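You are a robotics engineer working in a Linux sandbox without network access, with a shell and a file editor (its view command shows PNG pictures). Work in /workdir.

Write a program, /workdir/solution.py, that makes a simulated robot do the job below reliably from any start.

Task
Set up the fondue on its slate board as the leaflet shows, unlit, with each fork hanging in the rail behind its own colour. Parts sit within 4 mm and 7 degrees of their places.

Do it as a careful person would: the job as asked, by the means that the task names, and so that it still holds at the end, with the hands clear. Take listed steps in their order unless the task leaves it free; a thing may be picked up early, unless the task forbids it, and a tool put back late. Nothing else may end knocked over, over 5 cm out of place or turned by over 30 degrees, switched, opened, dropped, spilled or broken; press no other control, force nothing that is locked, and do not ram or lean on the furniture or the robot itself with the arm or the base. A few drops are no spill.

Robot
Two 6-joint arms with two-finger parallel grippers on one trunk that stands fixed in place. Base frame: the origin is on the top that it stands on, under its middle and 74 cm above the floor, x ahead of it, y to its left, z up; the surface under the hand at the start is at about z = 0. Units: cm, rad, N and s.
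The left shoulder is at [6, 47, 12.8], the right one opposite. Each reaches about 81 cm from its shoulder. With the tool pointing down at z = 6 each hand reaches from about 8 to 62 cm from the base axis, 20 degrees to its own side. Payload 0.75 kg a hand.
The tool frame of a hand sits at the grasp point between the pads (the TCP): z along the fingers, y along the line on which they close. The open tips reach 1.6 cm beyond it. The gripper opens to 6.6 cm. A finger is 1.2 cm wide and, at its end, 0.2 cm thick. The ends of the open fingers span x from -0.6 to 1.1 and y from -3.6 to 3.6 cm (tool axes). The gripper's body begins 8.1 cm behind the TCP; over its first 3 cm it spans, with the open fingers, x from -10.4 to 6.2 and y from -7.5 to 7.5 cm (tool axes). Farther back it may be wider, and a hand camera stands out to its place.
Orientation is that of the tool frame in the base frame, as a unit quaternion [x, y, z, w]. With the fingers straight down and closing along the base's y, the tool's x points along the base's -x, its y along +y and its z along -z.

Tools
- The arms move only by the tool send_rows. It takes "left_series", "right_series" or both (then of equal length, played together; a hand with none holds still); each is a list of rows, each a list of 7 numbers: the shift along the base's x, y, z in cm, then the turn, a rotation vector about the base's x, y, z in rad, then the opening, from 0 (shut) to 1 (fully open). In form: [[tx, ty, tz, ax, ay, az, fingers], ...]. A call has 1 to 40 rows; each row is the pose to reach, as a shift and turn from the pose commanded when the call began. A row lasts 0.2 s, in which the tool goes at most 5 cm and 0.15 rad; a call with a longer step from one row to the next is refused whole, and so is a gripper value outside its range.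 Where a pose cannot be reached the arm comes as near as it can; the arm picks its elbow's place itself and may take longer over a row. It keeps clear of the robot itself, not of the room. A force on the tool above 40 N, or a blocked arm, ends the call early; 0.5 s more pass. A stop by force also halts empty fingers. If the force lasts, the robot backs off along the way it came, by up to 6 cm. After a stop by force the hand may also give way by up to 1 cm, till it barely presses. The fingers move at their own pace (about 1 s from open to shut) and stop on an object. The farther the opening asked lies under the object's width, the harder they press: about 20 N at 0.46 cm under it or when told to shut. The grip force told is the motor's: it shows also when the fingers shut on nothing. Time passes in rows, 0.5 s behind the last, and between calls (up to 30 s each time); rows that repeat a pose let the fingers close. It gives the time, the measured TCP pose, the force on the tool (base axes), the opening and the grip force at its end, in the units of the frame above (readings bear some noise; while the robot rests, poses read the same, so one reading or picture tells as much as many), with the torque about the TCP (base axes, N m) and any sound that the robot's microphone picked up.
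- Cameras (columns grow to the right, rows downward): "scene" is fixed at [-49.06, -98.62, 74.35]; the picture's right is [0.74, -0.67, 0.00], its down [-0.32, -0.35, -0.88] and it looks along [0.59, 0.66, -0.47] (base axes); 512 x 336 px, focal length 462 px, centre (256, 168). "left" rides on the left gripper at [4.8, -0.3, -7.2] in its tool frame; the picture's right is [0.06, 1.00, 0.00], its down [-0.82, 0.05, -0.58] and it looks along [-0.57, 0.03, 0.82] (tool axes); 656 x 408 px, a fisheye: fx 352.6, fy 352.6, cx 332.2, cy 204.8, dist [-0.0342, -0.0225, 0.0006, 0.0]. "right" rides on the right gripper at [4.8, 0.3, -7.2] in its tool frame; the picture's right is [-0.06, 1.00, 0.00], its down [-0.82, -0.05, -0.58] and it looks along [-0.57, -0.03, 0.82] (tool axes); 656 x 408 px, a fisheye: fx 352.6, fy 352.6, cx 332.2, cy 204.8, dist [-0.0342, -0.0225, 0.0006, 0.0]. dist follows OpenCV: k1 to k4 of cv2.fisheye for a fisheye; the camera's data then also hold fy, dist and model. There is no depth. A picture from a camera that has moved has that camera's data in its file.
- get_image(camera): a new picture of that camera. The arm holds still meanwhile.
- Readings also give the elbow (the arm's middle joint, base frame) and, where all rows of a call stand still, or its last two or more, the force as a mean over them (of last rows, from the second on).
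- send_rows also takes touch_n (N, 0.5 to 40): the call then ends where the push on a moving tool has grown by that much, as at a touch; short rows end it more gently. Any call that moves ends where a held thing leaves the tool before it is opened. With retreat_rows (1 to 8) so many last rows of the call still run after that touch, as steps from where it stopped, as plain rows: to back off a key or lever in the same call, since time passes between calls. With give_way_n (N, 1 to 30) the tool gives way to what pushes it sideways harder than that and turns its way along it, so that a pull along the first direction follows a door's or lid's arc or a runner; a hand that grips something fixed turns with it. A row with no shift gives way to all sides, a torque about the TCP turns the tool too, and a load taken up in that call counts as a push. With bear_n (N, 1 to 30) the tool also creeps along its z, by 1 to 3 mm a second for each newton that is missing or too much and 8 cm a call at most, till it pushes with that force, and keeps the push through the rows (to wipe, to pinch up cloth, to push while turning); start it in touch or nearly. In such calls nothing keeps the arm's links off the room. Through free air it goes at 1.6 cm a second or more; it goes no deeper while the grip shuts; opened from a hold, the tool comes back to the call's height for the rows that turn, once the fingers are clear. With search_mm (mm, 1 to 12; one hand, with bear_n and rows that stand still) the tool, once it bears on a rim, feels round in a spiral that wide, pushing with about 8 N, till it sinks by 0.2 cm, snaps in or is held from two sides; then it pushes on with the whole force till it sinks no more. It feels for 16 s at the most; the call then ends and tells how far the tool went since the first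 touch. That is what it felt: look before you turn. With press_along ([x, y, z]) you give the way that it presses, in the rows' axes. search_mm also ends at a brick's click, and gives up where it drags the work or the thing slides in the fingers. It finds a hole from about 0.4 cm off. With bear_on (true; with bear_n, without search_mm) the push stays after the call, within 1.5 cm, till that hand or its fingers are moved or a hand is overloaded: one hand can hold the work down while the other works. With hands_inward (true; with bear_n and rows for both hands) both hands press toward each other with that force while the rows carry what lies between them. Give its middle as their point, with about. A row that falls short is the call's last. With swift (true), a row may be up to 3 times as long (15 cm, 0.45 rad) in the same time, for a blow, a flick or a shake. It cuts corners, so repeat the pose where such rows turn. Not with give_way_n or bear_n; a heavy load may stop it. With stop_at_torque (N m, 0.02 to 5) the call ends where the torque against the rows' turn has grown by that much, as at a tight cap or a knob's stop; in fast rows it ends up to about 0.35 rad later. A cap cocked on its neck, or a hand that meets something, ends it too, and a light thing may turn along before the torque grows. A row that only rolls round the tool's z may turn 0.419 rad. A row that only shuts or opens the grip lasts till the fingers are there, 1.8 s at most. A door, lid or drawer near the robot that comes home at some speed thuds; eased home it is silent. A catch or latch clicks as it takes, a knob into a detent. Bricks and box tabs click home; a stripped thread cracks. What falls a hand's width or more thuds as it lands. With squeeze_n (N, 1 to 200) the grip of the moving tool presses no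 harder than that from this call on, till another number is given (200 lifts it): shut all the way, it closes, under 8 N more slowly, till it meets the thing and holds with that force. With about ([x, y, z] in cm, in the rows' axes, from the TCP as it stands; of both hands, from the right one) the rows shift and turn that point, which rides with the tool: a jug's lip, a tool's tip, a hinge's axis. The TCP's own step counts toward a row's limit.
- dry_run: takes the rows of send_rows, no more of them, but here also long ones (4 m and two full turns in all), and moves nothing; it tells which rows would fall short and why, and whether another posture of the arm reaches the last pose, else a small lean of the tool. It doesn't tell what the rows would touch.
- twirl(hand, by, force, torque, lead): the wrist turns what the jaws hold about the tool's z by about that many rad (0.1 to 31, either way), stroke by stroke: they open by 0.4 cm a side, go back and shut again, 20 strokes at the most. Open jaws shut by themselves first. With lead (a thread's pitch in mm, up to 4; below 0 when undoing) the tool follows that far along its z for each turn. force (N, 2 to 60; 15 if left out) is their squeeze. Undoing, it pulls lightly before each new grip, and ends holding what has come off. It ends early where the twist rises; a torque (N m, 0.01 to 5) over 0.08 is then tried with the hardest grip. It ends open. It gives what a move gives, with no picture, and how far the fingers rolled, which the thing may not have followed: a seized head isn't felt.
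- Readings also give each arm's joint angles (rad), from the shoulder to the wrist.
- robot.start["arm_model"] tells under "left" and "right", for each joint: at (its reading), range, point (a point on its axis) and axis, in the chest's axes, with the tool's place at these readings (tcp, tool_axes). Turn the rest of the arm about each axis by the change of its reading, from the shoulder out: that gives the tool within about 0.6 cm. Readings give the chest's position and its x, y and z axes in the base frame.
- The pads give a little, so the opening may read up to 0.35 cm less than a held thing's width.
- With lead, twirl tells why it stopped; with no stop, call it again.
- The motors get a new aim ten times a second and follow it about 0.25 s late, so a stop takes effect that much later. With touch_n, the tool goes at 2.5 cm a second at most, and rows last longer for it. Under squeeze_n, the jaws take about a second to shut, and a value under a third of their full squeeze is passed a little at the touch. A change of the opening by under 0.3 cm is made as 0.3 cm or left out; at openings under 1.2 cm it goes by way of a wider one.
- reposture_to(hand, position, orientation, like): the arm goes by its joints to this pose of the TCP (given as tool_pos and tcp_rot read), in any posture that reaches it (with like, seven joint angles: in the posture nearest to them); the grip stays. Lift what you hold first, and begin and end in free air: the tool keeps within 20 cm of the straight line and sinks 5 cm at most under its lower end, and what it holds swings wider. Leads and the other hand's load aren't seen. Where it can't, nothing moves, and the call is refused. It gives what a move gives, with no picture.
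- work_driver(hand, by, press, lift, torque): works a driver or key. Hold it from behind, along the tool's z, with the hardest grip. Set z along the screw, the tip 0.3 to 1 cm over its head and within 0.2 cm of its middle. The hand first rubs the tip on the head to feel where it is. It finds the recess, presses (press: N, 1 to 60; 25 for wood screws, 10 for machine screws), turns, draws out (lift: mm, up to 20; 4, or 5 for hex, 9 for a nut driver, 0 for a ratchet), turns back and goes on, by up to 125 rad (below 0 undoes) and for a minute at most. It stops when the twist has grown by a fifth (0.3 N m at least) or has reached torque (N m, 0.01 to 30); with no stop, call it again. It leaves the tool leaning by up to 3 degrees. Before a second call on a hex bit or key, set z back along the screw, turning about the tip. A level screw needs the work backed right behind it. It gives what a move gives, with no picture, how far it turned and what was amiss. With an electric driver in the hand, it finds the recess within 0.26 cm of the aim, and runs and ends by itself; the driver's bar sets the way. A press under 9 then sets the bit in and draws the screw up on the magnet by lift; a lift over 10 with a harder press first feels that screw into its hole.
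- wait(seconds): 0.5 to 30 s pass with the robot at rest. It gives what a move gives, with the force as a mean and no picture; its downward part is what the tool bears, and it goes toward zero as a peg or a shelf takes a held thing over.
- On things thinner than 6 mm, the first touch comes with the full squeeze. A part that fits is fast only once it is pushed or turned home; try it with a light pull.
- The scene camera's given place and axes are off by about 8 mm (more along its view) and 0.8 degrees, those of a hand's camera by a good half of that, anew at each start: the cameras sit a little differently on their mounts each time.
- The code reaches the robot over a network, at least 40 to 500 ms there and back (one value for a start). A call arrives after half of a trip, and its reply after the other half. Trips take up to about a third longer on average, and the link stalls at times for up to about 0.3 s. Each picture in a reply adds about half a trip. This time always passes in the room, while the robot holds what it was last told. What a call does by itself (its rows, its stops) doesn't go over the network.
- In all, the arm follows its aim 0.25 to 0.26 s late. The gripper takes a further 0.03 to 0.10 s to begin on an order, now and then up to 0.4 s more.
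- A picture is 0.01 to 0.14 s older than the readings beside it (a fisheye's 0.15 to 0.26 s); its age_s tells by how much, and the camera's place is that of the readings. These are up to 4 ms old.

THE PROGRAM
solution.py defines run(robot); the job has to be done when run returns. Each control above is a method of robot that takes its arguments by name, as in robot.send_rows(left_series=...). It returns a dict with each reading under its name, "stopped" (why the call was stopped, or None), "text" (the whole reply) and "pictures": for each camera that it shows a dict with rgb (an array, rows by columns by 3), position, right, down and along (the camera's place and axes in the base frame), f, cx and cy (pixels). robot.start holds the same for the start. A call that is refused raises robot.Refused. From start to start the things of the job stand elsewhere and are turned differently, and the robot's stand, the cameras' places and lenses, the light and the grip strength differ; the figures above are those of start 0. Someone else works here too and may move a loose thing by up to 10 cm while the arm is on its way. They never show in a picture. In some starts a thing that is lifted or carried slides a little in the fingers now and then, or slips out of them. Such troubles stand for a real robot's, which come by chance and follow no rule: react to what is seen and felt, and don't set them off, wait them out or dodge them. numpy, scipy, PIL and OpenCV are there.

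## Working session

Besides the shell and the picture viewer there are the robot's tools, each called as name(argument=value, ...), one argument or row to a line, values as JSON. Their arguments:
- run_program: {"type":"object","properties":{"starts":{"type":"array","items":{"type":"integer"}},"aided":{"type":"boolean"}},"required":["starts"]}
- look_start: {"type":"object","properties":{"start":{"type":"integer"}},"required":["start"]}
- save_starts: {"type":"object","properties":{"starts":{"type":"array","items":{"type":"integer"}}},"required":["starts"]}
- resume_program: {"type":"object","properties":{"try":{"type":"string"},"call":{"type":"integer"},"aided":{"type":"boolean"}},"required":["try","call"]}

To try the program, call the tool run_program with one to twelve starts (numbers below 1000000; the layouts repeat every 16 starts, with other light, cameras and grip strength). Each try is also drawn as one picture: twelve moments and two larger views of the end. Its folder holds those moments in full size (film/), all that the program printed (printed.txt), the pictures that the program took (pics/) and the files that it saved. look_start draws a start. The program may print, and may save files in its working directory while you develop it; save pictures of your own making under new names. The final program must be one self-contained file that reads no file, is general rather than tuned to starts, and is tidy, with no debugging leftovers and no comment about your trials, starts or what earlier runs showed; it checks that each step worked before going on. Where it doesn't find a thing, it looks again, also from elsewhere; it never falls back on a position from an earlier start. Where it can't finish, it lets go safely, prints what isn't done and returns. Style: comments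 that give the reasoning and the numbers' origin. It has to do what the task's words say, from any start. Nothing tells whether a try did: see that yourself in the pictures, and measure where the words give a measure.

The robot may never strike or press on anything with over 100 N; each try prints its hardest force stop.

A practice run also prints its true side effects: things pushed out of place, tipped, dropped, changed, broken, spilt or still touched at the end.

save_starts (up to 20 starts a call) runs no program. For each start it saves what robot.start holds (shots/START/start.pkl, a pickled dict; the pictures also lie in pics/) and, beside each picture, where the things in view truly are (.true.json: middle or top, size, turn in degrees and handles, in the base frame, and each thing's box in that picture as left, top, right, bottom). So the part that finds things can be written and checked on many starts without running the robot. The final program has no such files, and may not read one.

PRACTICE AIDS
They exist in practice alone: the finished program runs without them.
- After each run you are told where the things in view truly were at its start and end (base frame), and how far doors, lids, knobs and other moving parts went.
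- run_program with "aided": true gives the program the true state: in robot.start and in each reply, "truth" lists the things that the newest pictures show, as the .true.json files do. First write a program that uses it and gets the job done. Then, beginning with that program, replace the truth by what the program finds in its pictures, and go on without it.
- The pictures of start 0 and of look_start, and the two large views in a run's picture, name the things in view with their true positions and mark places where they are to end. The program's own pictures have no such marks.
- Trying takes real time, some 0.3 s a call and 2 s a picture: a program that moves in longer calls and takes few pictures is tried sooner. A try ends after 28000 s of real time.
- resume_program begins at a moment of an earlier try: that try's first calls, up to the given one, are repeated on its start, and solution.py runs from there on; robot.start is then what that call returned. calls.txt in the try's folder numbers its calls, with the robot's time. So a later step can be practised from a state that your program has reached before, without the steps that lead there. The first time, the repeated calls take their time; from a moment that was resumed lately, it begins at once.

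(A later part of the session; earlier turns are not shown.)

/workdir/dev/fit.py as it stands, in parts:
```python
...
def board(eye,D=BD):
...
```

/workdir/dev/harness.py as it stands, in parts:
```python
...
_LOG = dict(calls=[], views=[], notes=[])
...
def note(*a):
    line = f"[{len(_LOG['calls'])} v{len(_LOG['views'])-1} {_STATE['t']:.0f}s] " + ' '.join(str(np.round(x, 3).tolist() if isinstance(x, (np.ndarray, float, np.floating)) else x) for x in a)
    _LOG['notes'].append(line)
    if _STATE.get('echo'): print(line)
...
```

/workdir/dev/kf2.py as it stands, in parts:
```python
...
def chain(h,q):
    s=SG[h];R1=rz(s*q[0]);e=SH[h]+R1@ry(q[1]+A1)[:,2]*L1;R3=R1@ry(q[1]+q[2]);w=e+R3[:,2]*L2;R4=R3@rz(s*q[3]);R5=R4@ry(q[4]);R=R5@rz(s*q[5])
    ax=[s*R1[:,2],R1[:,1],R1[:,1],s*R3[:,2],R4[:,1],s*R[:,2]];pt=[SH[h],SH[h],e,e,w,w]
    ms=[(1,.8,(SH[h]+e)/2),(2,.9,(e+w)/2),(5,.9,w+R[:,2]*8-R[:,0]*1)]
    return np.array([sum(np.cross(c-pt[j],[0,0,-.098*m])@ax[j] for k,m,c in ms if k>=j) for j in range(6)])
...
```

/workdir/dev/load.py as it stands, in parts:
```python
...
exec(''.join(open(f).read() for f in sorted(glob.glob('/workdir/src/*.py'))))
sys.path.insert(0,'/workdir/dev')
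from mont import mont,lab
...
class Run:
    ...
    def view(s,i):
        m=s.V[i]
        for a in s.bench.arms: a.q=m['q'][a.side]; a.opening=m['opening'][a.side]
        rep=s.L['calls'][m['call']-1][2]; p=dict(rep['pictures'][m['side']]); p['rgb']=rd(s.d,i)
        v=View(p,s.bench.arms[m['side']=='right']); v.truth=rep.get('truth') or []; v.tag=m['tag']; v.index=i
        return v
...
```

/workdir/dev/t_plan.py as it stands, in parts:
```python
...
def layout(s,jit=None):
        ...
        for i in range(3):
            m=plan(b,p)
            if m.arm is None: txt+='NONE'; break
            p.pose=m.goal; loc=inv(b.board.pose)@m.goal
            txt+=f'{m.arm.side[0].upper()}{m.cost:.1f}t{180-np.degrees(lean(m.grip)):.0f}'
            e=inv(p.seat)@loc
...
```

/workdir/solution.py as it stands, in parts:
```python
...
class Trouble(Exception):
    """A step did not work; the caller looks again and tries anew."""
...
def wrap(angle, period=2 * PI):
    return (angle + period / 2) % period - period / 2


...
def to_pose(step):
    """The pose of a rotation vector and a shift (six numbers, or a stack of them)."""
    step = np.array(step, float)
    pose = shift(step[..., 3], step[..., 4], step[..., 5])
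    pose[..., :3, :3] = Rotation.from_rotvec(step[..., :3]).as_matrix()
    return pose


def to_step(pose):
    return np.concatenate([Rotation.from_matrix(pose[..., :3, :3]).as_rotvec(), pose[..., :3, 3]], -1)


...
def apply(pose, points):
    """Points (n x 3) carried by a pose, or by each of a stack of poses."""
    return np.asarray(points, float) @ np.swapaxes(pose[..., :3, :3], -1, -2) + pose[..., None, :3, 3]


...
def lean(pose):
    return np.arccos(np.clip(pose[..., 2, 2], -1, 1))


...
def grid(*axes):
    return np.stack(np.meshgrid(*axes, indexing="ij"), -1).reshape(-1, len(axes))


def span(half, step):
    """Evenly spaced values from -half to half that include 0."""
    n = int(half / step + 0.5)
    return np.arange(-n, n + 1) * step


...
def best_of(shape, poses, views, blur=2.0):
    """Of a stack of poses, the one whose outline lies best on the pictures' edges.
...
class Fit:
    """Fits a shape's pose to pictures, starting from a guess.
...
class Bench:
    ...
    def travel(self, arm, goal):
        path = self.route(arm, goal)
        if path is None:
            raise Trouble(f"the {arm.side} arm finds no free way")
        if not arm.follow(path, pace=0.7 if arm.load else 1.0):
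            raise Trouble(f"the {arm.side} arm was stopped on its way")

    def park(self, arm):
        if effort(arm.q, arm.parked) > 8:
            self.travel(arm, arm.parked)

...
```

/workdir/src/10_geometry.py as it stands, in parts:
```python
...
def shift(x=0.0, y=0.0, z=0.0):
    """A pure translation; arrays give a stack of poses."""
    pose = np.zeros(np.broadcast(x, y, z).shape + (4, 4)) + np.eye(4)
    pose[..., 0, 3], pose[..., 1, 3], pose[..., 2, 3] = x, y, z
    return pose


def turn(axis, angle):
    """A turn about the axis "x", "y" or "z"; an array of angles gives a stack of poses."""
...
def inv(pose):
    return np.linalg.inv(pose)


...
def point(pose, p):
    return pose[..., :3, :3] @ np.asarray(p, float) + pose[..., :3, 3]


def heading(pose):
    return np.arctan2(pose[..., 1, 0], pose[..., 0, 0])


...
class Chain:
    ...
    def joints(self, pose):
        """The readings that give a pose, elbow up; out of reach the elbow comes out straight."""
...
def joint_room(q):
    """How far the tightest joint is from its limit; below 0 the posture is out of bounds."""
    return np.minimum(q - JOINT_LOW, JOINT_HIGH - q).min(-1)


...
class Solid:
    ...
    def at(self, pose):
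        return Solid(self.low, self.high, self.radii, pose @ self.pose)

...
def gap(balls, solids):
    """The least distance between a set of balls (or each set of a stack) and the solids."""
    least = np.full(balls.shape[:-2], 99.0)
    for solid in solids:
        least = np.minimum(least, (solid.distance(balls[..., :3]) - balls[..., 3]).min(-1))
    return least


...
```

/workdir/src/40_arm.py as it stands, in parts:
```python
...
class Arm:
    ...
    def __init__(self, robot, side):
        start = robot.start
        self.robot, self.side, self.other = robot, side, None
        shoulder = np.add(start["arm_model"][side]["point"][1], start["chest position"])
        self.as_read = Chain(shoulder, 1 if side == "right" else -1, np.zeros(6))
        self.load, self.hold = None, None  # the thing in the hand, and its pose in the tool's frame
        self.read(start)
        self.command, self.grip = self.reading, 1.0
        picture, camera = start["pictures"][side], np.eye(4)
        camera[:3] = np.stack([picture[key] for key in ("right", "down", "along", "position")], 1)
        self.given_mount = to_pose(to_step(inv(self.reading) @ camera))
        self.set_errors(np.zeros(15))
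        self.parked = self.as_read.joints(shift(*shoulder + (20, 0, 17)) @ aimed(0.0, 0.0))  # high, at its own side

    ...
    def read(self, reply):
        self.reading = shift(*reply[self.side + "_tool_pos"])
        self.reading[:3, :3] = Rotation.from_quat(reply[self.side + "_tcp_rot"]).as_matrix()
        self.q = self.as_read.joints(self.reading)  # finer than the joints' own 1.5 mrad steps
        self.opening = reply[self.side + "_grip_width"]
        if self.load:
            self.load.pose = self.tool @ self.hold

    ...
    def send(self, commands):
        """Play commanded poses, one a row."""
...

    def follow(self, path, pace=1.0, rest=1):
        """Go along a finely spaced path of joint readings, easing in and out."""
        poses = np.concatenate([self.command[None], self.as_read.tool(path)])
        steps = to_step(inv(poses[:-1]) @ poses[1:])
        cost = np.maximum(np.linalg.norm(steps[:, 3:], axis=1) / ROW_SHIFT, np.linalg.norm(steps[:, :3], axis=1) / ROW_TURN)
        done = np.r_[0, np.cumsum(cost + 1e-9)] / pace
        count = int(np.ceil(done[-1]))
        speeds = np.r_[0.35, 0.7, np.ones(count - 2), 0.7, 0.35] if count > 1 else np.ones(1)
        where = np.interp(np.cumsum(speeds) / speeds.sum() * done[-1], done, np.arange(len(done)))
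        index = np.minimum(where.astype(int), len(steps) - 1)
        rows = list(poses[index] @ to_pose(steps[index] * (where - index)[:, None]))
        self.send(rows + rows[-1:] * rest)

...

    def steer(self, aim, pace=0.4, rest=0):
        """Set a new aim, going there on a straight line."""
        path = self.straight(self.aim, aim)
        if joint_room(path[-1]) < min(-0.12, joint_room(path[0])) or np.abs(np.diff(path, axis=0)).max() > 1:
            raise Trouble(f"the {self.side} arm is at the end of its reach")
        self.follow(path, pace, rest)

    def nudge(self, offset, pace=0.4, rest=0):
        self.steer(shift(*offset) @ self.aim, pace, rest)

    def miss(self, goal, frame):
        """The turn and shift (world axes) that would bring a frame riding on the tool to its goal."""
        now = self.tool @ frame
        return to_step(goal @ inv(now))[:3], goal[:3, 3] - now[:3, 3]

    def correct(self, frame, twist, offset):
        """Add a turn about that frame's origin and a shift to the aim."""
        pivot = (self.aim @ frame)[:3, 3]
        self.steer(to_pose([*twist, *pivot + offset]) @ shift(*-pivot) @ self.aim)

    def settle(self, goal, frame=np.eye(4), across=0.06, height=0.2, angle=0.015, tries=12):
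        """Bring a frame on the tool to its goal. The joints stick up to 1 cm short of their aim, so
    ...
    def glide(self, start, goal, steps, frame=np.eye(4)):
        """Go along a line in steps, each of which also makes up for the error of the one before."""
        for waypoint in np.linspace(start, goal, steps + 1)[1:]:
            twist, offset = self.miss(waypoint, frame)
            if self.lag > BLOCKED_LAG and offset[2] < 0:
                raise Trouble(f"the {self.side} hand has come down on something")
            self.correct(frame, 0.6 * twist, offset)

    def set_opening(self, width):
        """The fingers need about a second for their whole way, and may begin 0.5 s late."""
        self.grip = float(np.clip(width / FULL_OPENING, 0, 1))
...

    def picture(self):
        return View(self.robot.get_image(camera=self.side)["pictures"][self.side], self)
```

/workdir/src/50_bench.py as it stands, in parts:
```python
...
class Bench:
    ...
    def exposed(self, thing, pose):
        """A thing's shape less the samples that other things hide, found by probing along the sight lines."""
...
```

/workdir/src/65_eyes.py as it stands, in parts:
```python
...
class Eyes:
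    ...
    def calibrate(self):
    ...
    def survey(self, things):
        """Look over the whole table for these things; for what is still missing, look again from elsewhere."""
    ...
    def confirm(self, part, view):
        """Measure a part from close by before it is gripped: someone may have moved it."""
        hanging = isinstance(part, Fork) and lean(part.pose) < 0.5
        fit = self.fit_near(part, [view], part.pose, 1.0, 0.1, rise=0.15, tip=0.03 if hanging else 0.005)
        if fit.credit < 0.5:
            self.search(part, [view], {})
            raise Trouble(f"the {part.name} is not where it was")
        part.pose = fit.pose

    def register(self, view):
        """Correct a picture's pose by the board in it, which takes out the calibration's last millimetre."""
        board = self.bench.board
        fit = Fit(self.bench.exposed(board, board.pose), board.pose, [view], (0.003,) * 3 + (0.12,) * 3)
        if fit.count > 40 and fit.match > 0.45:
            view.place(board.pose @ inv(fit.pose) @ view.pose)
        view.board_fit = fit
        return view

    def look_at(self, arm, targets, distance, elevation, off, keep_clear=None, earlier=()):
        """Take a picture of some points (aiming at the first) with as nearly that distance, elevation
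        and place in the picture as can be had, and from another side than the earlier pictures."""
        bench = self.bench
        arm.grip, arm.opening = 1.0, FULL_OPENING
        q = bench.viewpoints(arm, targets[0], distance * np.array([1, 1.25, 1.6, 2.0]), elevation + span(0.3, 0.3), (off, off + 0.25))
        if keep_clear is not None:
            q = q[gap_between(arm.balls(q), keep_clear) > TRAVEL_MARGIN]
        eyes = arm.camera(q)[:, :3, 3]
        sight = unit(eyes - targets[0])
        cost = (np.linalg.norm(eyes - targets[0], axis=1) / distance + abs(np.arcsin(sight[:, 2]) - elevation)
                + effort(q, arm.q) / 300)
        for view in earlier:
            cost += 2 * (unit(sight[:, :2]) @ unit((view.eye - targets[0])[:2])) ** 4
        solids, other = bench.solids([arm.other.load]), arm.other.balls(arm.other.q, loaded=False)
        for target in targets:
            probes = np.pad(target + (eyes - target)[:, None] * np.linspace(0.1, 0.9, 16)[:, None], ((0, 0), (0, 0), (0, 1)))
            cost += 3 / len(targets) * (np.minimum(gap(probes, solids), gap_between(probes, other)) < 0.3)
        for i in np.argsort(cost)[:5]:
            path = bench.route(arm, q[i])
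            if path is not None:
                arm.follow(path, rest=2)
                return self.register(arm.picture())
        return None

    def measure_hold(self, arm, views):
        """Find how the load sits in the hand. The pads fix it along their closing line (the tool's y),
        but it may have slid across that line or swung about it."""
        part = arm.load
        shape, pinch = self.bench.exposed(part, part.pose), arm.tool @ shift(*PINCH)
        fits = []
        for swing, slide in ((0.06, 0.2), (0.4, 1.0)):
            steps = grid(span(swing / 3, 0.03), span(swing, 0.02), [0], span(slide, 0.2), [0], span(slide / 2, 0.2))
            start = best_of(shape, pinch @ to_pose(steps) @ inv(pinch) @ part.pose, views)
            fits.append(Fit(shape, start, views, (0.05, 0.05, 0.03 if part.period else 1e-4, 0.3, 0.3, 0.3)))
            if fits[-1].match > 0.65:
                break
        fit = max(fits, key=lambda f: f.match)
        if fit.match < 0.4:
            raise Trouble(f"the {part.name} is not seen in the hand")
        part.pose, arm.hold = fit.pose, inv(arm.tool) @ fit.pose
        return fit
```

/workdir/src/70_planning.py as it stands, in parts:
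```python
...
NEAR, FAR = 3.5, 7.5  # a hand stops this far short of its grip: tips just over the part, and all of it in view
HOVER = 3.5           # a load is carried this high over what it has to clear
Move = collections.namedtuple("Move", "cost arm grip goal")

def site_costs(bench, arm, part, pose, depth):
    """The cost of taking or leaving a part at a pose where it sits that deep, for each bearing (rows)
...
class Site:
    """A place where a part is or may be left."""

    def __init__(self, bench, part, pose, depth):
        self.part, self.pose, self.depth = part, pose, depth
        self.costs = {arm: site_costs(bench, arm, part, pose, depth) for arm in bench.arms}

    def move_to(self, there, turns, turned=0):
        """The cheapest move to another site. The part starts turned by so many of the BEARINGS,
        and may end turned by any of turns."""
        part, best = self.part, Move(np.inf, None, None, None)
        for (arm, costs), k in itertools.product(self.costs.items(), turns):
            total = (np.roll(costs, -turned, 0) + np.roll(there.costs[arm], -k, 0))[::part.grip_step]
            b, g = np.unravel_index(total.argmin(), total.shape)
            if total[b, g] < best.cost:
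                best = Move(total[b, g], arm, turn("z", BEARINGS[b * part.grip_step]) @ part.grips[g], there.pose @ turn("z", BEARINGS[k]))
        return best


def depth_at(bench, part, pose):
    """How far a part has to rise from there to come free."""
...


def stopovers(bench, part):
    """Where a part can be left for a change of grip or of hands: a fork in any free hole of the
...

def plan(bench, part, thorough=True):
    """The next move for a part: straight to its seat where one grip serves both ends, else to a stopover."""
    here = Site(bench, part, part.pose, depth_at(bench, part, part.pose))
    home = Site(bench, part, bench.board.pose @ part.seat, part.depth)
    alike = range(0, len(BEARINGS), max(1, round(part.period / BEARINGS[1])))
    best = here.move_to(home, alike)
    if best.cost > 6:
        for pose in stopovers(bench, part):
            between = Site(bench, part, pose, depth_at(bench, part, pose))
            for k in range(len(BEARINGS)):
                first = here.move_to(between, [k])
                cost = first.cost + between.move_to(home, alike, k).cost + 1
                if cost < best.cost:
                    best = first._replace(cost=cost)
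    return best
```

View /workdir/start0/pics/000_scene.png

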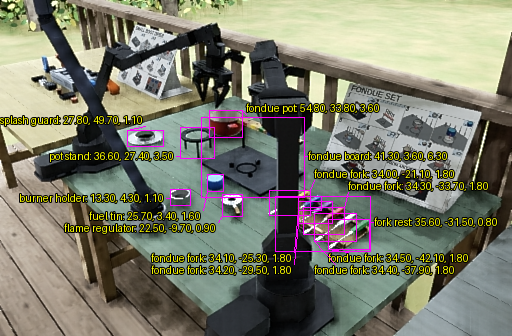

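```bash
cd /workdir && export OMP_NUM_THREADS=1 && cat > dev/t_y.py <<'EOF'
__name__='x'
exec(open('dev/t_plan.py').read())
for s in (3,5):
    b=layout(s)
    print('board',b.board.pose[:2,3],np.degrees(heading(b.board.pose)),'rest',b.rest.pose[:2,3],np.degrees(heading(b.rest.pose)))
    forks=sorted(b.parts[:6],key=lambda f:-np.linalg.norm((b.board.pose@f.seat)[:3,3]-b.arms[1].chain.shoulder))
    print([f.name for f in forks])
    for p in forks:
        if p.name.startswith('yellow'):
            here=Site(b,p,p.pose,0); home=Site(b,p,b.board.pose@p.seat,p.depth)
            print(p.pose[:3,3], point(inv(b.board.pose),p.pose[:3,3]))
            for a in b.arms:
                print(a.side); print(here.costs[a][::6].round(1)); print(home.costs[a][::6].round(1))
            for pose in stopovers(b,p):
                t=Site(b,p,pose,p.depth); print(point(inv(b.board.pose),pose[:3,3]),[t.costs[a][::6].min() for a in b.arms])
            break
        p.pose=b.board.pose@p.seat
EOF
python3 dev/t_y.py | cut -c1-200 | head -60
```

```text
board [36.2  0.8] -95.0 rest [ 38.2 -30.8] -90.0
['red fork', 'yellow fork', 'green fork', 'blue fork', 'white fork', 'purple fork']
[ 38.4 -20.3   1.8] [20.83  4.03  1.8 ]
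left
[[inf inf inf inf inf inf inf inf inf inf inf inf inf inf inf inf inf inf inf inf inf inf inf inf inf inf inf inf inf inf inf inf inf]
 [inf inf inf inf inf inf inf inf inf inf inf inf inf inf inf inf inf inf inf inf inf inf inf inf inf inf inf inf inf inf inf inf inf]
 [inf inf inf inf inf inf inf inf inf inf inf inf inf inf inf inf inf inf inf inf inf inf inf inf inf inf inf inf inf inf inf inf inf]
 [inf inf inf inf inf inf inf inf inf inf inf inf inf inf inf inf inf inf inf inf inf inf inf inf inf inf inf inf inf inf inf inf inf]]
[[inf inf inf inf 6.7 inf inf inf inf inf inf inf inf inf inf 4.  5.  inf inf inf inf inf inf inf inf inf inf 4.  6.4 inf inf inf inf]
 [inf inf inf inf inf inf 3.5 2.3 1.9 1.8 3.2 inf inf inf inf inf inf 3.6 2.4 2.  1.9 2.1 inf inf inf inf inf 5.4 3.5 2.5 2.1 1.9 2.2]
 [inf inf inf inf inf inf inf inf inf inf inf inf inf inf inf inf inf inf inf inf inf inf inf inf inf inf inf inf inf inf inf inf inf]
 [inf inf inf inf inf inf inf inf inf inf inf inf inf inf inf inf inf inf inf inf inf inf inf inf inf inf inf inf inf inf inf inf inf]]
right
[[inf inf inf inf inf inf inf inf inf inf inf inf inf inf inf inf inf inf inf inf inf inf inf inf inf inf inf inf inf inf inf inf inf]
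 [inf inf inf inf inf inf inf inf inf inf inf inf inf inf inf inf inf inf inf inf inf inf inf inf inf inf inf inf inf inf inf inf inf]
 [inf inf inf inf inf inf inf inf inf inf inf inf inf inf inf inf inf inf inf inf inf inf inf inf inf inf inf inf inf inf inf inf inf]
 [inf inf inf inf inf inf inf inf inf inf inf inf inf inf inf inf inf inf inf inf inf inf inf inf inf inf inf inf inf inf inf inf inf]]
[[inf inf inf inf inf inf inf inf inf inf inf inf inf inf inf inf inf inf inf inf inf inf inf inf inf inf inf inf inf inf inf inf inf]
 [inf inf inf inf inf inf inf inf inf inf 4.4 inf inf inf inf inf inf inf inf inf inf 3.  inf inf inf inf inf inf inf inf inf inf 4.1]
 [inf inf inf inf inf inf 2.4 inf inf inf inf inf inf inf inf inf inf 1.5 3.3 inf inf inf inf inf inf inf inf inf 2.  1.3 3.6 inf inf]
 [inf inf inf inf inf inf inf inf inf inf inf inf inf inf inf inf inf inf inf inf inf inf inf inf inf inf inf inf inf inf inf inf inf]]
[-6.   8.4 12.6] [np.float64(1.7753256823961385), np.float64(1.329077369146006)]
[-2.   8.4 12.6] [np.float64(0.9465548909847838), np.float64(1.183376266202652)]
[ 2.   8.4 12.6] [np.float64(1.015943066806814), np.float64(1.0084619583869703)]
[ 6.   8.4 12.6] [np.float64(1.1846275789859524), np.float64(0.9378811196090492)]
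[10.   8.4 12.6] [np.float64(2.181891473289041), np.float64(0.8916560043384153)]
board [35.5  5.5] -89.0 rest [ 39.  -25.8] -91.0
['red fork', 'yellow fork', 'green fork', 'blue fork', 'white fork', 'purple fork']
[ 39.38 -15.31   1.8 ] [20.87  3.52  1.8 ]
left
[[inf inf inf inf inf inf inf inf inf inf inf inf inf inf inf inf inf inf inf inf inf inf inf inf inf inf inf inf inf inf inf inf inf]
 [inf inf inf inf inf inf inf inf inf inf inf inf inf inf inf inf inf inf inf inf inf inf inf inf inf inf inf inf inf inf inf inf inf]
 [inf inf inf inf inf inf inf inf inf inf inf inf inf inf inf inf inf inf inf inf inf inf inf inf inf inf inf inf inf inf inf inf inf]
 [inf inf inf inf inf inf inf inf inf inf inf inf inf inf inf inf inf inf inf inf inf inf inf inf inf inf inf inf inf inf inf inf inf]]
[[inf inf 3.1 4.7 6.3 inf inf inf inf inf inf inf inf 3.8 2.6 3.4 4.9 inf inf inf inf inf inf inf inf 2.3 2.6 3.8 6.3 inf inf inf inf]
 [inf inf inf inf inf inf 3.4 2.3 1.9 1.8 3.3 inf inf inf inf inf inf 3.5 2.4 2.  1.9 2.1 inf inf inf inf inf 5.3 3.5 2.5 2.1 2.  2.2]
 [inf inf inf inf inf inf inf inf inf inf inf inf inf inf inf inf inf inf inf inf inf inf inf inf inf inf inf inf inf inf inf inf inf]
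 [inf inf inf inf inf inf inf inf inf inf inf inf inf inf inf inf inf inf inf inf inf inf inf inf inf inf inf inf inf inf inf inf inf]]
right
[[inf inf inf inf inf inf inf inf inf inf inf inf inf inf inf inf inf inf inf inf inf inf inf inf inf inf inf inf inf inf inf inf inf]
 [inf inf inf inf inf inf inf inf inf inf inf inf inf inf inf inf inf inf inf inf inf inf inf inf inf inf inf inf inf inf inf inf inf]
 [inf inf inf inf inf inf inf inf inf inf inf inf inf inf inf inf inf inf inf inf inf inf inf inf inf inf inf inf inf inf inf inf inf]
 [inf inf inf inf inf inf inf inf inf inf inf inf inf inf inf inf inf inf inf inf inf inf inf inf inf inf inf inf inf inf inf inf inf]]
[[inf inf inf inf inf inf inf inf inf inf inf inf inf inf inf inf inf inf inf inf inf inf inf inf inf inf inf inf inf inf inf inf inf]
 [inf inf inf inf inf inf inf inf inf inf inf inf inf inf inf inf inf inf inf inf inf inf inf inf inf inf inf inf inf inf inf inf inf]
 [inf inf inf inf inf inf inf inf inf inf inf inf inf inf inf inf inf inf inf inf inf inf inf inf inf inf inf inf inf inf  4. inf inf]
 [inf inf inf inf inf inf inf inf inf inf inf inf inf inf inf inf inf inf inf inf inf inf inf inf inf inf inf inf inf inf inf inf inf]]
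[-6.   8.4 12.6] [np.float64(1.8062080245593155), np.float64(3.993585959681908)]
[-2.   8.4 12.6] [np.float64(0.9004814242085231), np.float64(1.5222623592794986)]
[ 2.   8.4 12.6] [np.float64(0.9491931265861436), np.float64(1.103106632367857)]
[ 6.   8.4 12.6] [np.float64(1.0251397969412424), np.float64(0.9934617610394152)]
[10.   8.4 12.6] [np.float64(1.2203762208029234), np.float64(0.9122116530733039)]
```

```bash
cd /workdir && export OMP_NUM_THREADS=1 && cat > dev/t_y.py <<'EOF'
__name__='x'
exec(open('dev/t_plan.py').read())
for s in (3,5):
    b=layout(s); p=b.parts[1]; a=b.arms[1]
    print('leaflet',b.leaflet.pose[:2,3],np.degrees(heading(b.leaflet.pose)))
    for bi in range(0,24,6):
        tools=p.pose@turn('z',BEARINGS[bi])@p.grips
        if tools[9][2,2]>-.9: continue
        for g,t in enumerate(tools):
            if g%11<5: continue
            st=np.stack([t,t@shift(z=-NEAR),t@shift(z=-FAR),shift(z=HOVER)@t]); q=a.chain.joints(st)
            balls=a.balls(q,p.opening,loaded=False); balls=balls[:,balls[0,:,3]>=1]
            G={th.name:gap(balls,[s_.at(th.pose) for s_ in th.solids]).min() for th in b.things if th is not p}
            k=sorted(G,key=G.get)[:2]
            print(s,g//11,g%11*10,joint_room(q),q[0],[(n,round(G[n],1)) for n in k])
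EOF
python3 dev/t_y.py | sed 's/np.float64//g' | cut -c1-200 | head -60; python3 - <<'EOF'
import pickle
s=pickle.load(open('/workdir/shots/0/start.pkl','rb')); print(s['arm_model']['right']['range'])
EOF
```

```text
leaflet [ 55.37 -32.27] -86.0
3 0 50 [ 0.24  0.09 -0.23  0.17] [0.5  0.89 1.01 0.33 1.86 0.5 ] [('leaflet', (-2.9)), ('board', (0.1))]
3 0 60 [0.4  0.32 0.15 0.36] [0.53 0.76 1.19 0.26 1.66 0.49] [('board', (-0.8)), ('leaflet', (0.4))]
3 0 70 [0.52 0.53 0.4  0.56] [0.56 0.64 1.35 0.18 1.45 0.51] [('board', (-1.3)), ('blue fork', (1.2))]
3 0 80 [0.63 0.66 0.62 0.67] [0.6  0.53 1.5  0.1  1.25 0.56] [('board', (-1.3)), ('blue fork', (1.3))]
3 0 90 [0.72 0.77 0.82 0.77] [ 0.65  0.44  1.65 -0.    1.05  0.65] [('board', (-1.1)), ('blue fork', (1.4))]
3 0 100 [0.66 0.76 0.87 0.76] [ 0.7   0.37  1.78 -0.15  0.86  0.79] [('board', (-0.3)), ('blue fork', (1.3))]
3 1 50 [ 0.19  0.01 -0.25  0.11] [0.49 0.94 0.9  0.33 1.91 0.5 ] [('leaflet', (-3.4)), ('blue fork', (0.6))]
3 1 60 [0.36 0.27 0.08 0.32] [0.52 0.8  1.1  0.25 1.7  0.49] [('leaflet', (-0.8)), ('board', (0.3))]
3 1 70 [0.48 0.48 0.36 0.52] [0.55 0.68 1.28 0.18 1.49 0.5 ] [('board', (-0.9)), ('blue fork', (1.2))]
3 1 80 [0.59 0.62 0.59 0.64] [0.58 0.57 1.44 0.1  1.28 0.55] [('board', (-1.4)), ('blue fork', (1.3))]
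3 1 90 [0.68 0.73 0.78 0.73] [ 0.63  0.48  1.59 -0.    1.08  0.63] [('board', (-1.3)), ('blue fork', (1.4))]
3 1 100 [0.68 0.77 0.88 0.78] [ 0.68  0.4   1.73 -0.14  0.88  0.76] [('board', (-1.1)), ('blue fork', (1.3))]
3 2 50 [ 0.11 -0.15 -0.25  0.03] [0.48 1.02 0.75 0.33 1.99 0.51] [('leaflet', (-4.8)), ('blue fork', (0.8))]
3 2 60 [ 0.3   0.2  -0.05  0.26] [0.5  0.86 0.99 0.25 1.75 0.49] [('leaflet', (-2.2)), ('blue fork', (1.0))]
3 2 70 [0.43 0.43 0.3  0.47] [0.53 0.73 1.19 0.17 1.53 0.5 ] [('leaflet', (0.0)), ('board', (0.3))]
3 2 80 [0.55 0.57 0.56 0.59] [0.57 0.61 1.36 0.1  1.32 0.54] [('board', (-1.0)), ('blue fork', (1.3))]
3 2 90 [0.65 0.69 0.74 0.69] [ 0.61  0.51  1.52 -0.    1.1   0.61] [('board', (-1.4)), ('blue fork', (1.4))]
3 2 100 [0.7  0.79 0.86 0.78] [ 0.65  0.43  1.67 -0.14  0.9   0.73] [('board', (-1.2)), ('blue fork', (1.3))]
leaflet [ 54.44 -29.14] -82.0
5 0 50 [ 0.1  -0.25 -0.25  0.03] [0.56 1.06 0.68 0.4  1.99 0.64] [('leaflet', (-4.4)), ('blue fork', (0.6))]
5 0 60 [ 0.26  0.19 -0.25  0.26] [0.59 0.9  0.92 0.3  1.76 0.6 ] [('leaflet', (-2.2)), ('board', (-0.0))]
5 0 70 [0.39 0.39 0.29 0.43] [0.63 0.77 1.12 0.21 1.54 0.61] [('board', (-0.6)), ('leaflet', (0.1))]
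5 0 80 [0.51 0.53 0.54 0.55] [0.67 0.65 1.29 0.11 1.34 0.65] [('board', (-0.7)), ('blue fork', (1.3))]
5 0 90 [0.6  0.65 0.69 0.65] [ 0.72  0.56  1.44 -0.    1.14  0.73] [('board', (-0.8)), ('blue fork', (1.4))]
5 0 100 [0.68 0.74 0.8  0.73] [ 0.77  0.48  1.58 -0.15  0.95  0.87] [('board', (-0.3)), ('blue fork', (1.3))]
5 1 50 [-0.   -0.25 -0.25 -0.09] [0.55 1.16 0.47 0.41 2.09 0.67] [('leaflet', (-5.3)), ('blue fork', (0.6))]
5 1 60 [ 0.2   0.1  -0.25  0.2 ] [0.58 0.96 0.8  0.29 1.82 0.6 ] [('leaflet', (-3.4)), ('board', (0.9))]
5 1 70 [0.35 0.34 0.22 0.38] [0.61 0.81 1.03 0.2  1.59 0.6 ] [('leaflet', (-1.1)), ('board', (-0.2))]
5 1 80 [0.47 0.49 0.49 0.51] [0.65 0.69 1.22 0.11 1.37 0.64] [('board', (-0.7)), ('blue fork', (1.3))]
5 1 90 [0.57 0.61 0.65 0.61] [ 0.7   0.59  1.38 -0.    1.16  0.71] [('board', (-0.7)), ('blue fork', (1.4))]
5 1 100 [0.65 0.71 0.77 0.7 ] [ 0.75  0.51  1.53 -0.15  0.97  0.84] [('board', (-0.8)), ('blue fork', (1.3))]
5 2 50 [-0.25 -0.25 -0.25 -0.25] [0.54 1.3  0.2  0.44 2.22 0.72] [('leaflet', (-6.1)), ('blue fork', (0.4))]
5 2 60 [ 0.12 -0.25 -0.25  0.11] [0.56 1.04 0.64 0.29 1.9  0.61] [('leaflet', (-4.7)), ('blue fork', (1.0))]
5 2 70 [ 0.29  0.26 -0.02  0.32] [0.6  0.87 0.92 0.2  1.64 0.6 ] [('leaflet', (-2.5)), ('board', (1.0))]
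5 2 80 [0.42 0.44 0.43 0.46] [0.63 0.74 1.13 0.11 1.41 0.63] [('board', (-0.2)), ('leaflet', (-0.1))]
5 2 90 [0.53 0.57 0.6  0.57] [ 0.68  0.63  1.31 -0.    1.2   0.69] [('board', (-0.7)), ('blue fork', (1.4))]
5 2 100 [0.61 0.67 0.73 0.66] [ 0.72  0.55  1.47 -0.14  1.    0.81] [('board', (-0.7)), ('blue fork', (1.3))]
[[-3.05433, 3.05433], [-1.81514, 1.22173], [0.0, 0.0], [0.03491, 3.10669], [-3.05433, 3.05433], [-1.8326, 2.19911], [-3.05433, 3.05433]]
```

```bash
cd /workdir && ls runs; ls runs/004*/ runs/005*/ | head -40; ls runs/*/pics | wc -l; ls *.py dev
```

```text
002_start1
003_start7
004_start7
005_start0
005_start14
005_start3
006_start0
006_start3
007_start3
008_start0
008_start13
008_start8
008_start9
runs/004_start7/:
calls.txt
film
film.png
log.pkl
pics
printed.txt
solution.py

runs/005_start0/:
calls.txt
film
film.png
log.pkl
pics
printed.txt
solution.py

runs/005_start14/:
calls.txt
film
film.png
log.pkl
pics
printed.txt
solution.py

runs/005_start3/:
calls.txt
film
film.png
log.pkl
pics
printed.txt
solution.py
941
solution.py
tab.py

dev:
ba.py
ba2.py
base0.py
build.sh
cam.py
collect.py
fing.py
fing2.py
fit.py
fr.py
fr2.py
fr3.py
harness.py
hooks.py
kf.py
kf2.py
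kin.py
load.py
mont.py
plot.py
pnp.py
t_find.py
t_look.py
t_plan.py
t_spot.py
t_y.py
```

```bash
cd /workdir && python3 - <<'EOF'
import re
def sub(f,a,b):
    s=open(f).read(); assert s.count(a)==1,(f,a,s.count(a)); open(f,'w').write(s.replace(a,b))
f='src/40_arm.py'
sub(f,"def follow(self, path, pace=1.0, rest=1):","def follow(self, path, pace=1.0):")
sub(f,"""        rows = list(poses[index] @ to_pose(steps[index] * (where - index)[:, None]))
        self.send(rows + rows[-1:] * rest)""","""        self.send(poses[index] @ to_pose(steps[index] * (where - index)[:, None]))""")
sub(f,"def steer(self, aim, pace=0.4, rest=0):","def steer(self, aim):")
sub(f,"self.follow(path, pace, rest)","self.follow(path, pace=0.4)")
sub(f,"""    def nudge(self, offset, pace=0.4, rest=0):
        self.steer(shift(*offset) @ self.aim, pace, rest)""","""    def nudge(self, offset):
        self.steer(shift(*offset) @ self.aim)""")
sub(f,"""    def picture(self):
""","""    def picture(self):
        self.send([self.command])  # a picture is up to 0.26 s old, so the arm has to rest first
""")
sub(f,"""        self.read(start)
""","""        self.held_width = 0.0
        self.read(start)
""")
sub('src/65_eyes.py',"arm.follow(path, rest=2)","arm.follow(path)")
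sub('src/65_eyes.py',"        view.board_fit = fit\n","        note('  register', fit.count, fit.match, to_step(inv(board.pose) @ fit.pose))  #DEV\n")
sub('src/65_eyes.py',"""        if fit.credit < 0.5:
""","""        shown('confirm', part, fit, [view])  #DEV
        if fit.credit < 0.5:
""")
sub('src/65_eyes.py',"""        if fit.match < 0.4:
""","""        shown('hold', part, fit, views)  #DEV
        if fit.match < 0.4:
""")
f='src/70_planning.py'
sub(f,'"cost arm grip goal")','"cost arm grip goal roll", defaults=(None, None, None, 0.0))')
sub(f,"Move(np.inf, None, None, None)","Move(np.inf)")
s=open(f).read(); s=s[:s.index("def plan(")]+'''def plan(bench, part):
    """The next move for a part: straight to its seat where one grip serves both ends, else to a
    stopover. Where the rail is in the way, a fork is taken with the hand rolled about it."""
    home = Site(bench, part, bench.board.pose @ part.seat)
    alike = range(0, len(BEARINGS), max(1, round(part.period / BEARINGS[1])))
    best, betweens = Move(np.inf), None
    for roll in (0.0, 0.2, -0.2, 0.32, -0.32) if lean(part.pose) > 1 else (0.0,):
        here = Site(bench, part, part.pose @ turn("z", roll))
        moves = [here.move_to(home, alike)]
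        if moves[0].cost > EASY:
            betweens = betweens or [Site(bench, part, pose) for pose in stopovers(bench, part)]
            for between, k in itertools.product(betweens, range(len(BEARINGS))):
                first = here.move_to(between, [k])
                moves.append(first._replace(cost=first.cost + between.move_to(home, alike, k).cost + 1))
        best = min(best, *(m._replace(cost=m.cost + 8 * abs(roll), roll=roll) for m in moves), key=lambda m: m.cost)
        if best.cost < EASY:
            break
    if best.arm is None:
        raise Trouble(f"neither hand can take the {part.name} to its place")
    return best


'''
s=s.replace('''    def __init__(self, bench, part, pose, depth):
        self.part, self.pose, self.depth = part, pose, depth
        self.costs = {arm: site_costs(bench, arm, part, pose, depth) for arm in bench.arms}''','''    def __init__(self, bench, part, pose):
        self.part, self.pose = part, pose
        self.costs = {arm: site_costs(bench, arm, part, pose, depth_at(bench, part, pose)) for arm in bench.arms}''')
s=s.replace("Move = collections","EASY = 6.0            # the cost of a move that leaves joints and hand ample room\nMove = collections")
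open(f,'w').write(s)
EOF
cat >> src/65_eyes.py <<'EOF'
EOF
python3 - <<'EOF'
f='/workdir/src/65_eyes.py'
s=open(f).read().rstrip('\n')+'''

    def inspect(self, part, views):
        """Measure a part that has just been let go; it may have caught on its seat's rim."""
        shape = self.bench.exposed(part, part.pose)
        start = best_of(shape, shift(*grid(span(0.6, 0.15), span(0.6, 0.15), span(1.8, 0.15)).T) @ part.pose, views)
        fit = Fit(shape, start, views, (0.04, 0.04, 0.1 if part.period else 1e-4, 0.3, 0.3, 0.3))
        shown('inspect', part, fit, views)  #DEV
        part.pose = fit.pose if fit.match > 0.4 else None


'''
open(f,'w').write(s)
EOF
cat > src/75_hands.py <<'EOF'
# ---------------------------------------------------------------------------------------------
# Taking a part and putting it down
# ---------------------------------------------------------------------------------------------

PUSH = 0.6  # cm of extra lag, some 5 N on these soft arms, tell that the load bears on something


class Hands:
    def __init__(self, bench, eyes):
        self.bench, self.eyes = bench, eyes

    def pick(self, part, move):
        bench, arm, planned = self.bench, move.arm, part.pose
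        grip = turn("z", move.roll) @ move.grip
        bench.park(arm.other)
        arm.set_opening(part.opening)
        bench.travel(arm, arm.chain.joints(planned @ grip @ shift(z=-FAR)))
        for distance in (FAR, NEAR):
            arm.settle(part.pose @ grip @ shift(z=-distance), across=0.03 * distance, height=0.08 * distance, angle=0.03, tries=5)
            self.eyes.confirm(part, arm.picture())
            change = to_step(inv(planned) @ part.pose)
            if np.linalg.norm(change[3:]) > 1.5 or np.linalg.norm(change[:3]) > 0.2:
                raise Trouble(f"the {part.name} has been moved")
        tool = part.pose @ grip
        arm.glide(tool @ shift(z=-NEAR), tool, 4)
        arm.settle(tool, across=0.12, height=0.12, angle=0.03, tries=4)
        note('  at grip', *arm.miss(tool, np.eye(4)), arm.lag)  #DEV
        arm.set_opening(0.0)
        note('  closed', arm.opening, *arm.miss(tool, np.eye(4)))  #DEV
        if not -0.45 < arm.opening - part.width < 0.5:
            raise Trouble(f"the fingers have not closed on the {part.name}")
        arm.load, arm.held_width = part, arm.opening
        arm.hold = inv(arm.tool) @ tool @ inv(move.grip)
        arm.hold[1, 3] -= point(arm.hold @ move.grip, PINCH)[1]
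        depth = depth_at(bench, part, part.pose)
        tool = arm.tool
        if depth:
            arm.glide(tool, shift(z=depth) @ tool, 3 + int(depth / 2))
        arm.glide(shift(z=depth) @ tool, shift(z=depth + HOVER) @ tool, 3)
        note('  lifted', arm.opening, *arm.miss(shift(z=depth + HOVER) @ tool, np.eye(4)), arm.lag)  #DEV

    def watch(self, arm, goal, depth):
        """Pictures of the load over its seat, from the other hand and from its own."""
        part, views = arm.load, []
        bulk = np.vstack([arm.balls(arm.chain.joints(goal @ inv(arm.hold) @ shift(z=-back)), part.opening) for back in (0, NEAR)])
        if isinstance(part, Fork):
            targets = apply(goal, [(0, 0, z) for z in (2, 0.3, 6, 12)])
            for _ in range(2):
                views += filter(None, [self.eyes.look_at(arm.other, targets, 17, 0.5, 0.35, bulk, views)])
        else:
            targets = apply(goal, [(0, 0, depth + 1)])
            views += filter(None, [self.eyes.look_at(arm.other, targets, 20, 0.6, 0.45, bulk)])
        return views + [self.eyes.register(arm.picture())]

    def lower(self, arm, goal, depth):
        """Sink the load until it bears on something. Returns how far it then stands above its goal."""
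        part, free_lag = arm.load, arm.lag
        for _ in range(40):
            above = part.pose[2, 3] - goal[2, 3]
            frame = arm.hold @ shift(z=np.clip(-above, part.nose[2, 3], 0))
            twist, offset = arm.miss(goal, frame)
            note('    lower', above, offset[:2], twist, 'lag', arm.lag, free_lag, arm.opening)  #DEV
            if arm.lag > free_lag + PUSH or above < -0.6:
                break
            free_lag = min(arm.lag, free_lag + 0.1)
            step = 1.0 if 2.6 < above < depth - 1.5 else 0.35
            arm.correct(frame, 0.4 * twist, (*0.6 * offset[:2], -step))
        return above, free_lag

    def place(self, arm, goal):
        bench, part = self.bench, arm.load
        depth = depth_at(bench, part, goal)
        over = lambda height: shift(z=depth + height) @ goal @ part.nose
        bench.travel(arm, arm.chain.joints(over(HOVER) @ inv(arm.hold @ part.nose)))
        arm.settle(over(1.8), arm.hold @ part.nose, across=0.3, height=0.4, angle=0.03, tries=5)
        self.eyes.measure_hold(arm, self.watch(arm, goal, depth))
        for attempt in range(4):
            arm.settle(over(1.0), arm.hold @ part.nose, across=0.1, height=0.3, tries=6)
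            self.eyes.measure_hold(arm, self.watch(arm, goal, depth))
            ok = arm.settle(over(0.5), arm.hold @ part.nose, across=0.04)
            note('  settled', ok, *arm.miss(over(0.5), arm.hold @ part.nose))  #DEV
            above, free_lag = self.lower(arm, goal, depth)
            arm.other.picture()  #DEV
            if above < 0.5 * depth or not depth:
                break
            arm.nudge((0, 0, 3.0))
        arm.nudge((0, 0, arm.lag - free_lag))
        arm.load = None
        arm.set_opening(part.opening)
        tool = arm.tool
        arm.glide(tool, tool @ shift(z=-NEAR), 4)
        arm.glide(tool @ shift(z=-NEAR), tool @ shift(z=-FAR), 1)
        self.eyes.inspect(part, [self.eyes.register(a.picture()) for a in bench.arms])
        note('  placed', to_step(inv(goal) @ part.pose) if part.pose is not None else None)  #DEV


EOF
cat > src/80_job.py <<'EOF'
# ---------------------------------------------------------------------------------------------
# The job
# ---------------------------------------------------------------------------------------------

def seated(bench, part):
    if part.pose is None:
        return False
    error = inv(bench.board.pose @ part.seat) @ part.pose
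    return (np.linalg.norm(error[:2, 3]) < 0.3 and abs(error[2, 3]) < 1 and lean(error) < 0.1
            and (not part.period or abs(wrap(heading(error), part.period)) < 0.1))


def run(robot):
    bench = Bench(robot)
    eyes = Eyes(bench)
    hands = Hands(bench, eyes)
    eyes.calibrate()
    eyes.survey(bench.things[1:])
    bench.unexplored = []
    checkpoint(bench)  #DEV
    work(bench, eyes, hands)


def work(bench, eyes, hands):
    shoulder = bench.arms[1].chain.shoulder
    forks = sorted(bench.parts[:6], key=lambda f: -np.linalg.norm((bench.board.pose @ f.seat)[:3, 3] - shoulder))
    for part in forks + bench.parts[6:]:
        for _ in range(3):
            if seated(bench, part):
                break
            try:
                if part.pose is None:
                    eyes.survey([part])
                if part.pose is None:
                    break
                move = plan(bench, part)
                note('MOVE', part.name, move.arm.side, move.cost, 'tilt', 180 - np.degrees(lean(move.grip)), move.roll, (inv(bench.board.pose) @ move.goal)[:3, 3])  #DEV
                hands.pick(part, move)
                checkpoint(bench)  #DEV
                hands.place(move.arm, move.goal)
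                checkpoint(bench)  #DEV
            except Trouble as trouble:
                note('TROUBLE', trouble)  #DEV
                if any(arm.load or arm.grip == 0 for arm in bench.arms):
                    return
EOF
cat > dev/hooks.py <<'EOF'
def shown(what, part, fit, views):
    _LOG.setdefault('fits', []).append(dict(what=what, name=part.name, pose=fit.pose, before=part.pose, views=[v.index for v in views], cams=[v.pose for v in views], match=fit.match))
    d = fit.pose @ inv(part.pose)
    note('  %s#%d' % (what, len(_LOG['fits']) - 1), fit.count, fit.match, getattr(fit, 'credit', ''), 'turn', to_step(d)[:3], 'nose', (fit.pose @ part.nose - part.pose @ part.nose)[:3, 3])
def checkpoint(bench):
    _LOG.setdefault('checkpoints', {})[len(_LOG['calls'])] = dict(poses={t.name: t.pose for t in bench.things},
        arms=[dict(errors=a.errors, command=a.command, grip=a.grip, load=a.load and a.load.name, hold=a.hold, held_width=a.held_width) for a in bench.arms])
EOF
cat > dev/build.sh <<'EOF'
#!/bin/bash
# usage: build.sh final | dev [extra files]
cd /workdir
if [ "$1" = final ]; then cat src/*.py | grep -v '#DEV$' > solution.py; else shift; cat src/*.py "$@" > solution.py; sed '/^#HOOKS/r dev/hooks.py' dev/harness.py >> solution.py; fi
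python3 -m py_compile solution.py && wc -l solution.py
EOF
sed -i "s#^sys.path.insert(0,'/workdir/dev')#note=shown=checkpoint=lambda *a:None\nsys.path.insert(0,'/workdir/dev')#" dev/load.py
sed -i "s/            m=plan(b,p)$/            try: m=plan(b,p)\n            except Trouble: m=Move(0)/; s/t{180-np.degrees(lean(m.grip)):.0f}'/t{180-np.degrees(lean(m.grip)):.0f}'+(f'r{m.roll}' if m.roll else '')/" dev/t_plan.py
export OMP_NUM_THREADS=1; python3 dev/t_plan.py "[0,3,5]"; dev/build.sh dev
```

```text
0 9s red:R5.8t90>(2,180)L1.9t80 yell:R6.7t90>(2,180)L2.9t90 gree:R4.1t90 blue:R3.5t90 whit:R2.6t90 purp:R2.5t90 hold:L1.4t12 tin:L1.3t12 regu:R1.7t18 stan:L1.1t6 pot:L1.2t12 guar:L1.3t18
3 10s red:R5.6t90>(2,180)L1.9t80 yell:R10.6t100r0.2 gree:R3.6t90 blue:R3.4t90 whit:R2.5t90 purp:R2.5t90 hold:L1.3t12 tin:L1.2t12 regu:R1.4t12 stan:L1.2t0 pot:L1.2t12 guar:L1.3t12
5 10s red:R5.6t90>(6,180)L2.0t80 yell:R11.9t90r0.2>(6,180)L2.9t90 gree:R3.9t90 blue:R3.5t90 whit:R2.6t90 purp:R2.5t90 hold:L1.3t0 tin:L1.2t0 regu:L1.5t12 stan:L1.1t6 pot:L1.1t6 guar:L1.2t12
1661 solution.py
```

run_program(
  starts=[0],
  aided=true,
)

```text
start 0: the program ran to its end; ended at 111 s after 71 calls; force stops 0; side effects: none; picture: runs/009_start0/film.png
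truly, at the start (base frame, cm): fondue board middle [41.3, 3.6, 6.3], turned -89.0 degrees; burner holder middle [13.3, 4.3, 1.1], turned -38.0 degrees; fuel tin middle [25.7, 3.4, 1.6], turned 113.0 degrees; flame regulator middle [22.5, -9.7, 0.9], turned -116.0 degrees; pot stand middle [36.6, 27.4, 3.5], turned -95.0 degrees; fondue pot middle [54.8, 33.8, 3.6], turned -109.0 degrees; splash guard middle [27.8, 49.7, 1.1], turned 148.0 degrees; fondue fork middle [34.3, -33.7, 1.8], turned -89.0 degrees; fondue fork middle [34.0, -21.1, 1.8], turned -89.0 degrees; fondue fork middle [34.5, -42.1, 1.8], turned -89.0 degrees; fondue fork middle [34.1, -25.3, 1.8], turned -89.0 degrees; fondue fork middle [34.4, -37.9, 1.8], turned -89.0 degrees; fondue fork middle [34.2, -29.5, 1.8], turned -89.0 degrees; fork rest middle [35.6, -31.5, 0.8], turned -89.0 degrees
truly, at the end (base frame, cm): fondue board middle [41.0, -1.8, 6.3], turned -89.0 degrees; burner holder middle [13.3, 4.3, 1.1], turned -38.0 degrees; fuel tin middle [25.7, 3.4, 1.6], turned 113.0 degrees; flame regulator middle [22.5, -9.7, 0.9], turned -116.0 degrees; pot stand middle [36.6, 27.4, 3.5], turned -95.0 degrees; fondue pot middle [54.8, 33.8, 3.6], turned -109.0 degrees; splash guard middle [27.8, 49.7, 1.1], turned 148.0 degrees; fondue fork middle [34.3, -33.7, 1.8], turned -89.0 degrees; fondue fork middle [34.0, -21.1, 1.8], turned -89.0 degrees; fondue fork middle [34.5, -42.1, 1.8], turned -89.0 degrees; fondue fork middle [34.1, -25.3, 1.8], turned -89.0 degrees; fondue fork middle [34.4, -37.9, 1.8], turned -89.0 degrees; fondue fork middle [34.2, -29.5, 1.8], turned -89.0 degrees; fork rest middle [35.6, -31.5, 0.8], turned -89.0 degrees
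Traceback (most recent call last):
  File "solution.py", line 1655, in run
    _run(_Recorder(robot))
    ~~~~^^^^^^^^^^^^^^^^^^
  File "solution.py", line 1563, in run
    eyes.calibrate()
    ~~~~~~~~~~~~~~^^
  File "solution.py", line 1225, in calibrate
    unexplained = calibration.tour(arm)
  File "solution.py", line 1183, in tour
    raise Trouble(f"the {arm.side} camera did not see the board often enough")
<run_path>.Trouble: the right camera did not see the board often enough
```

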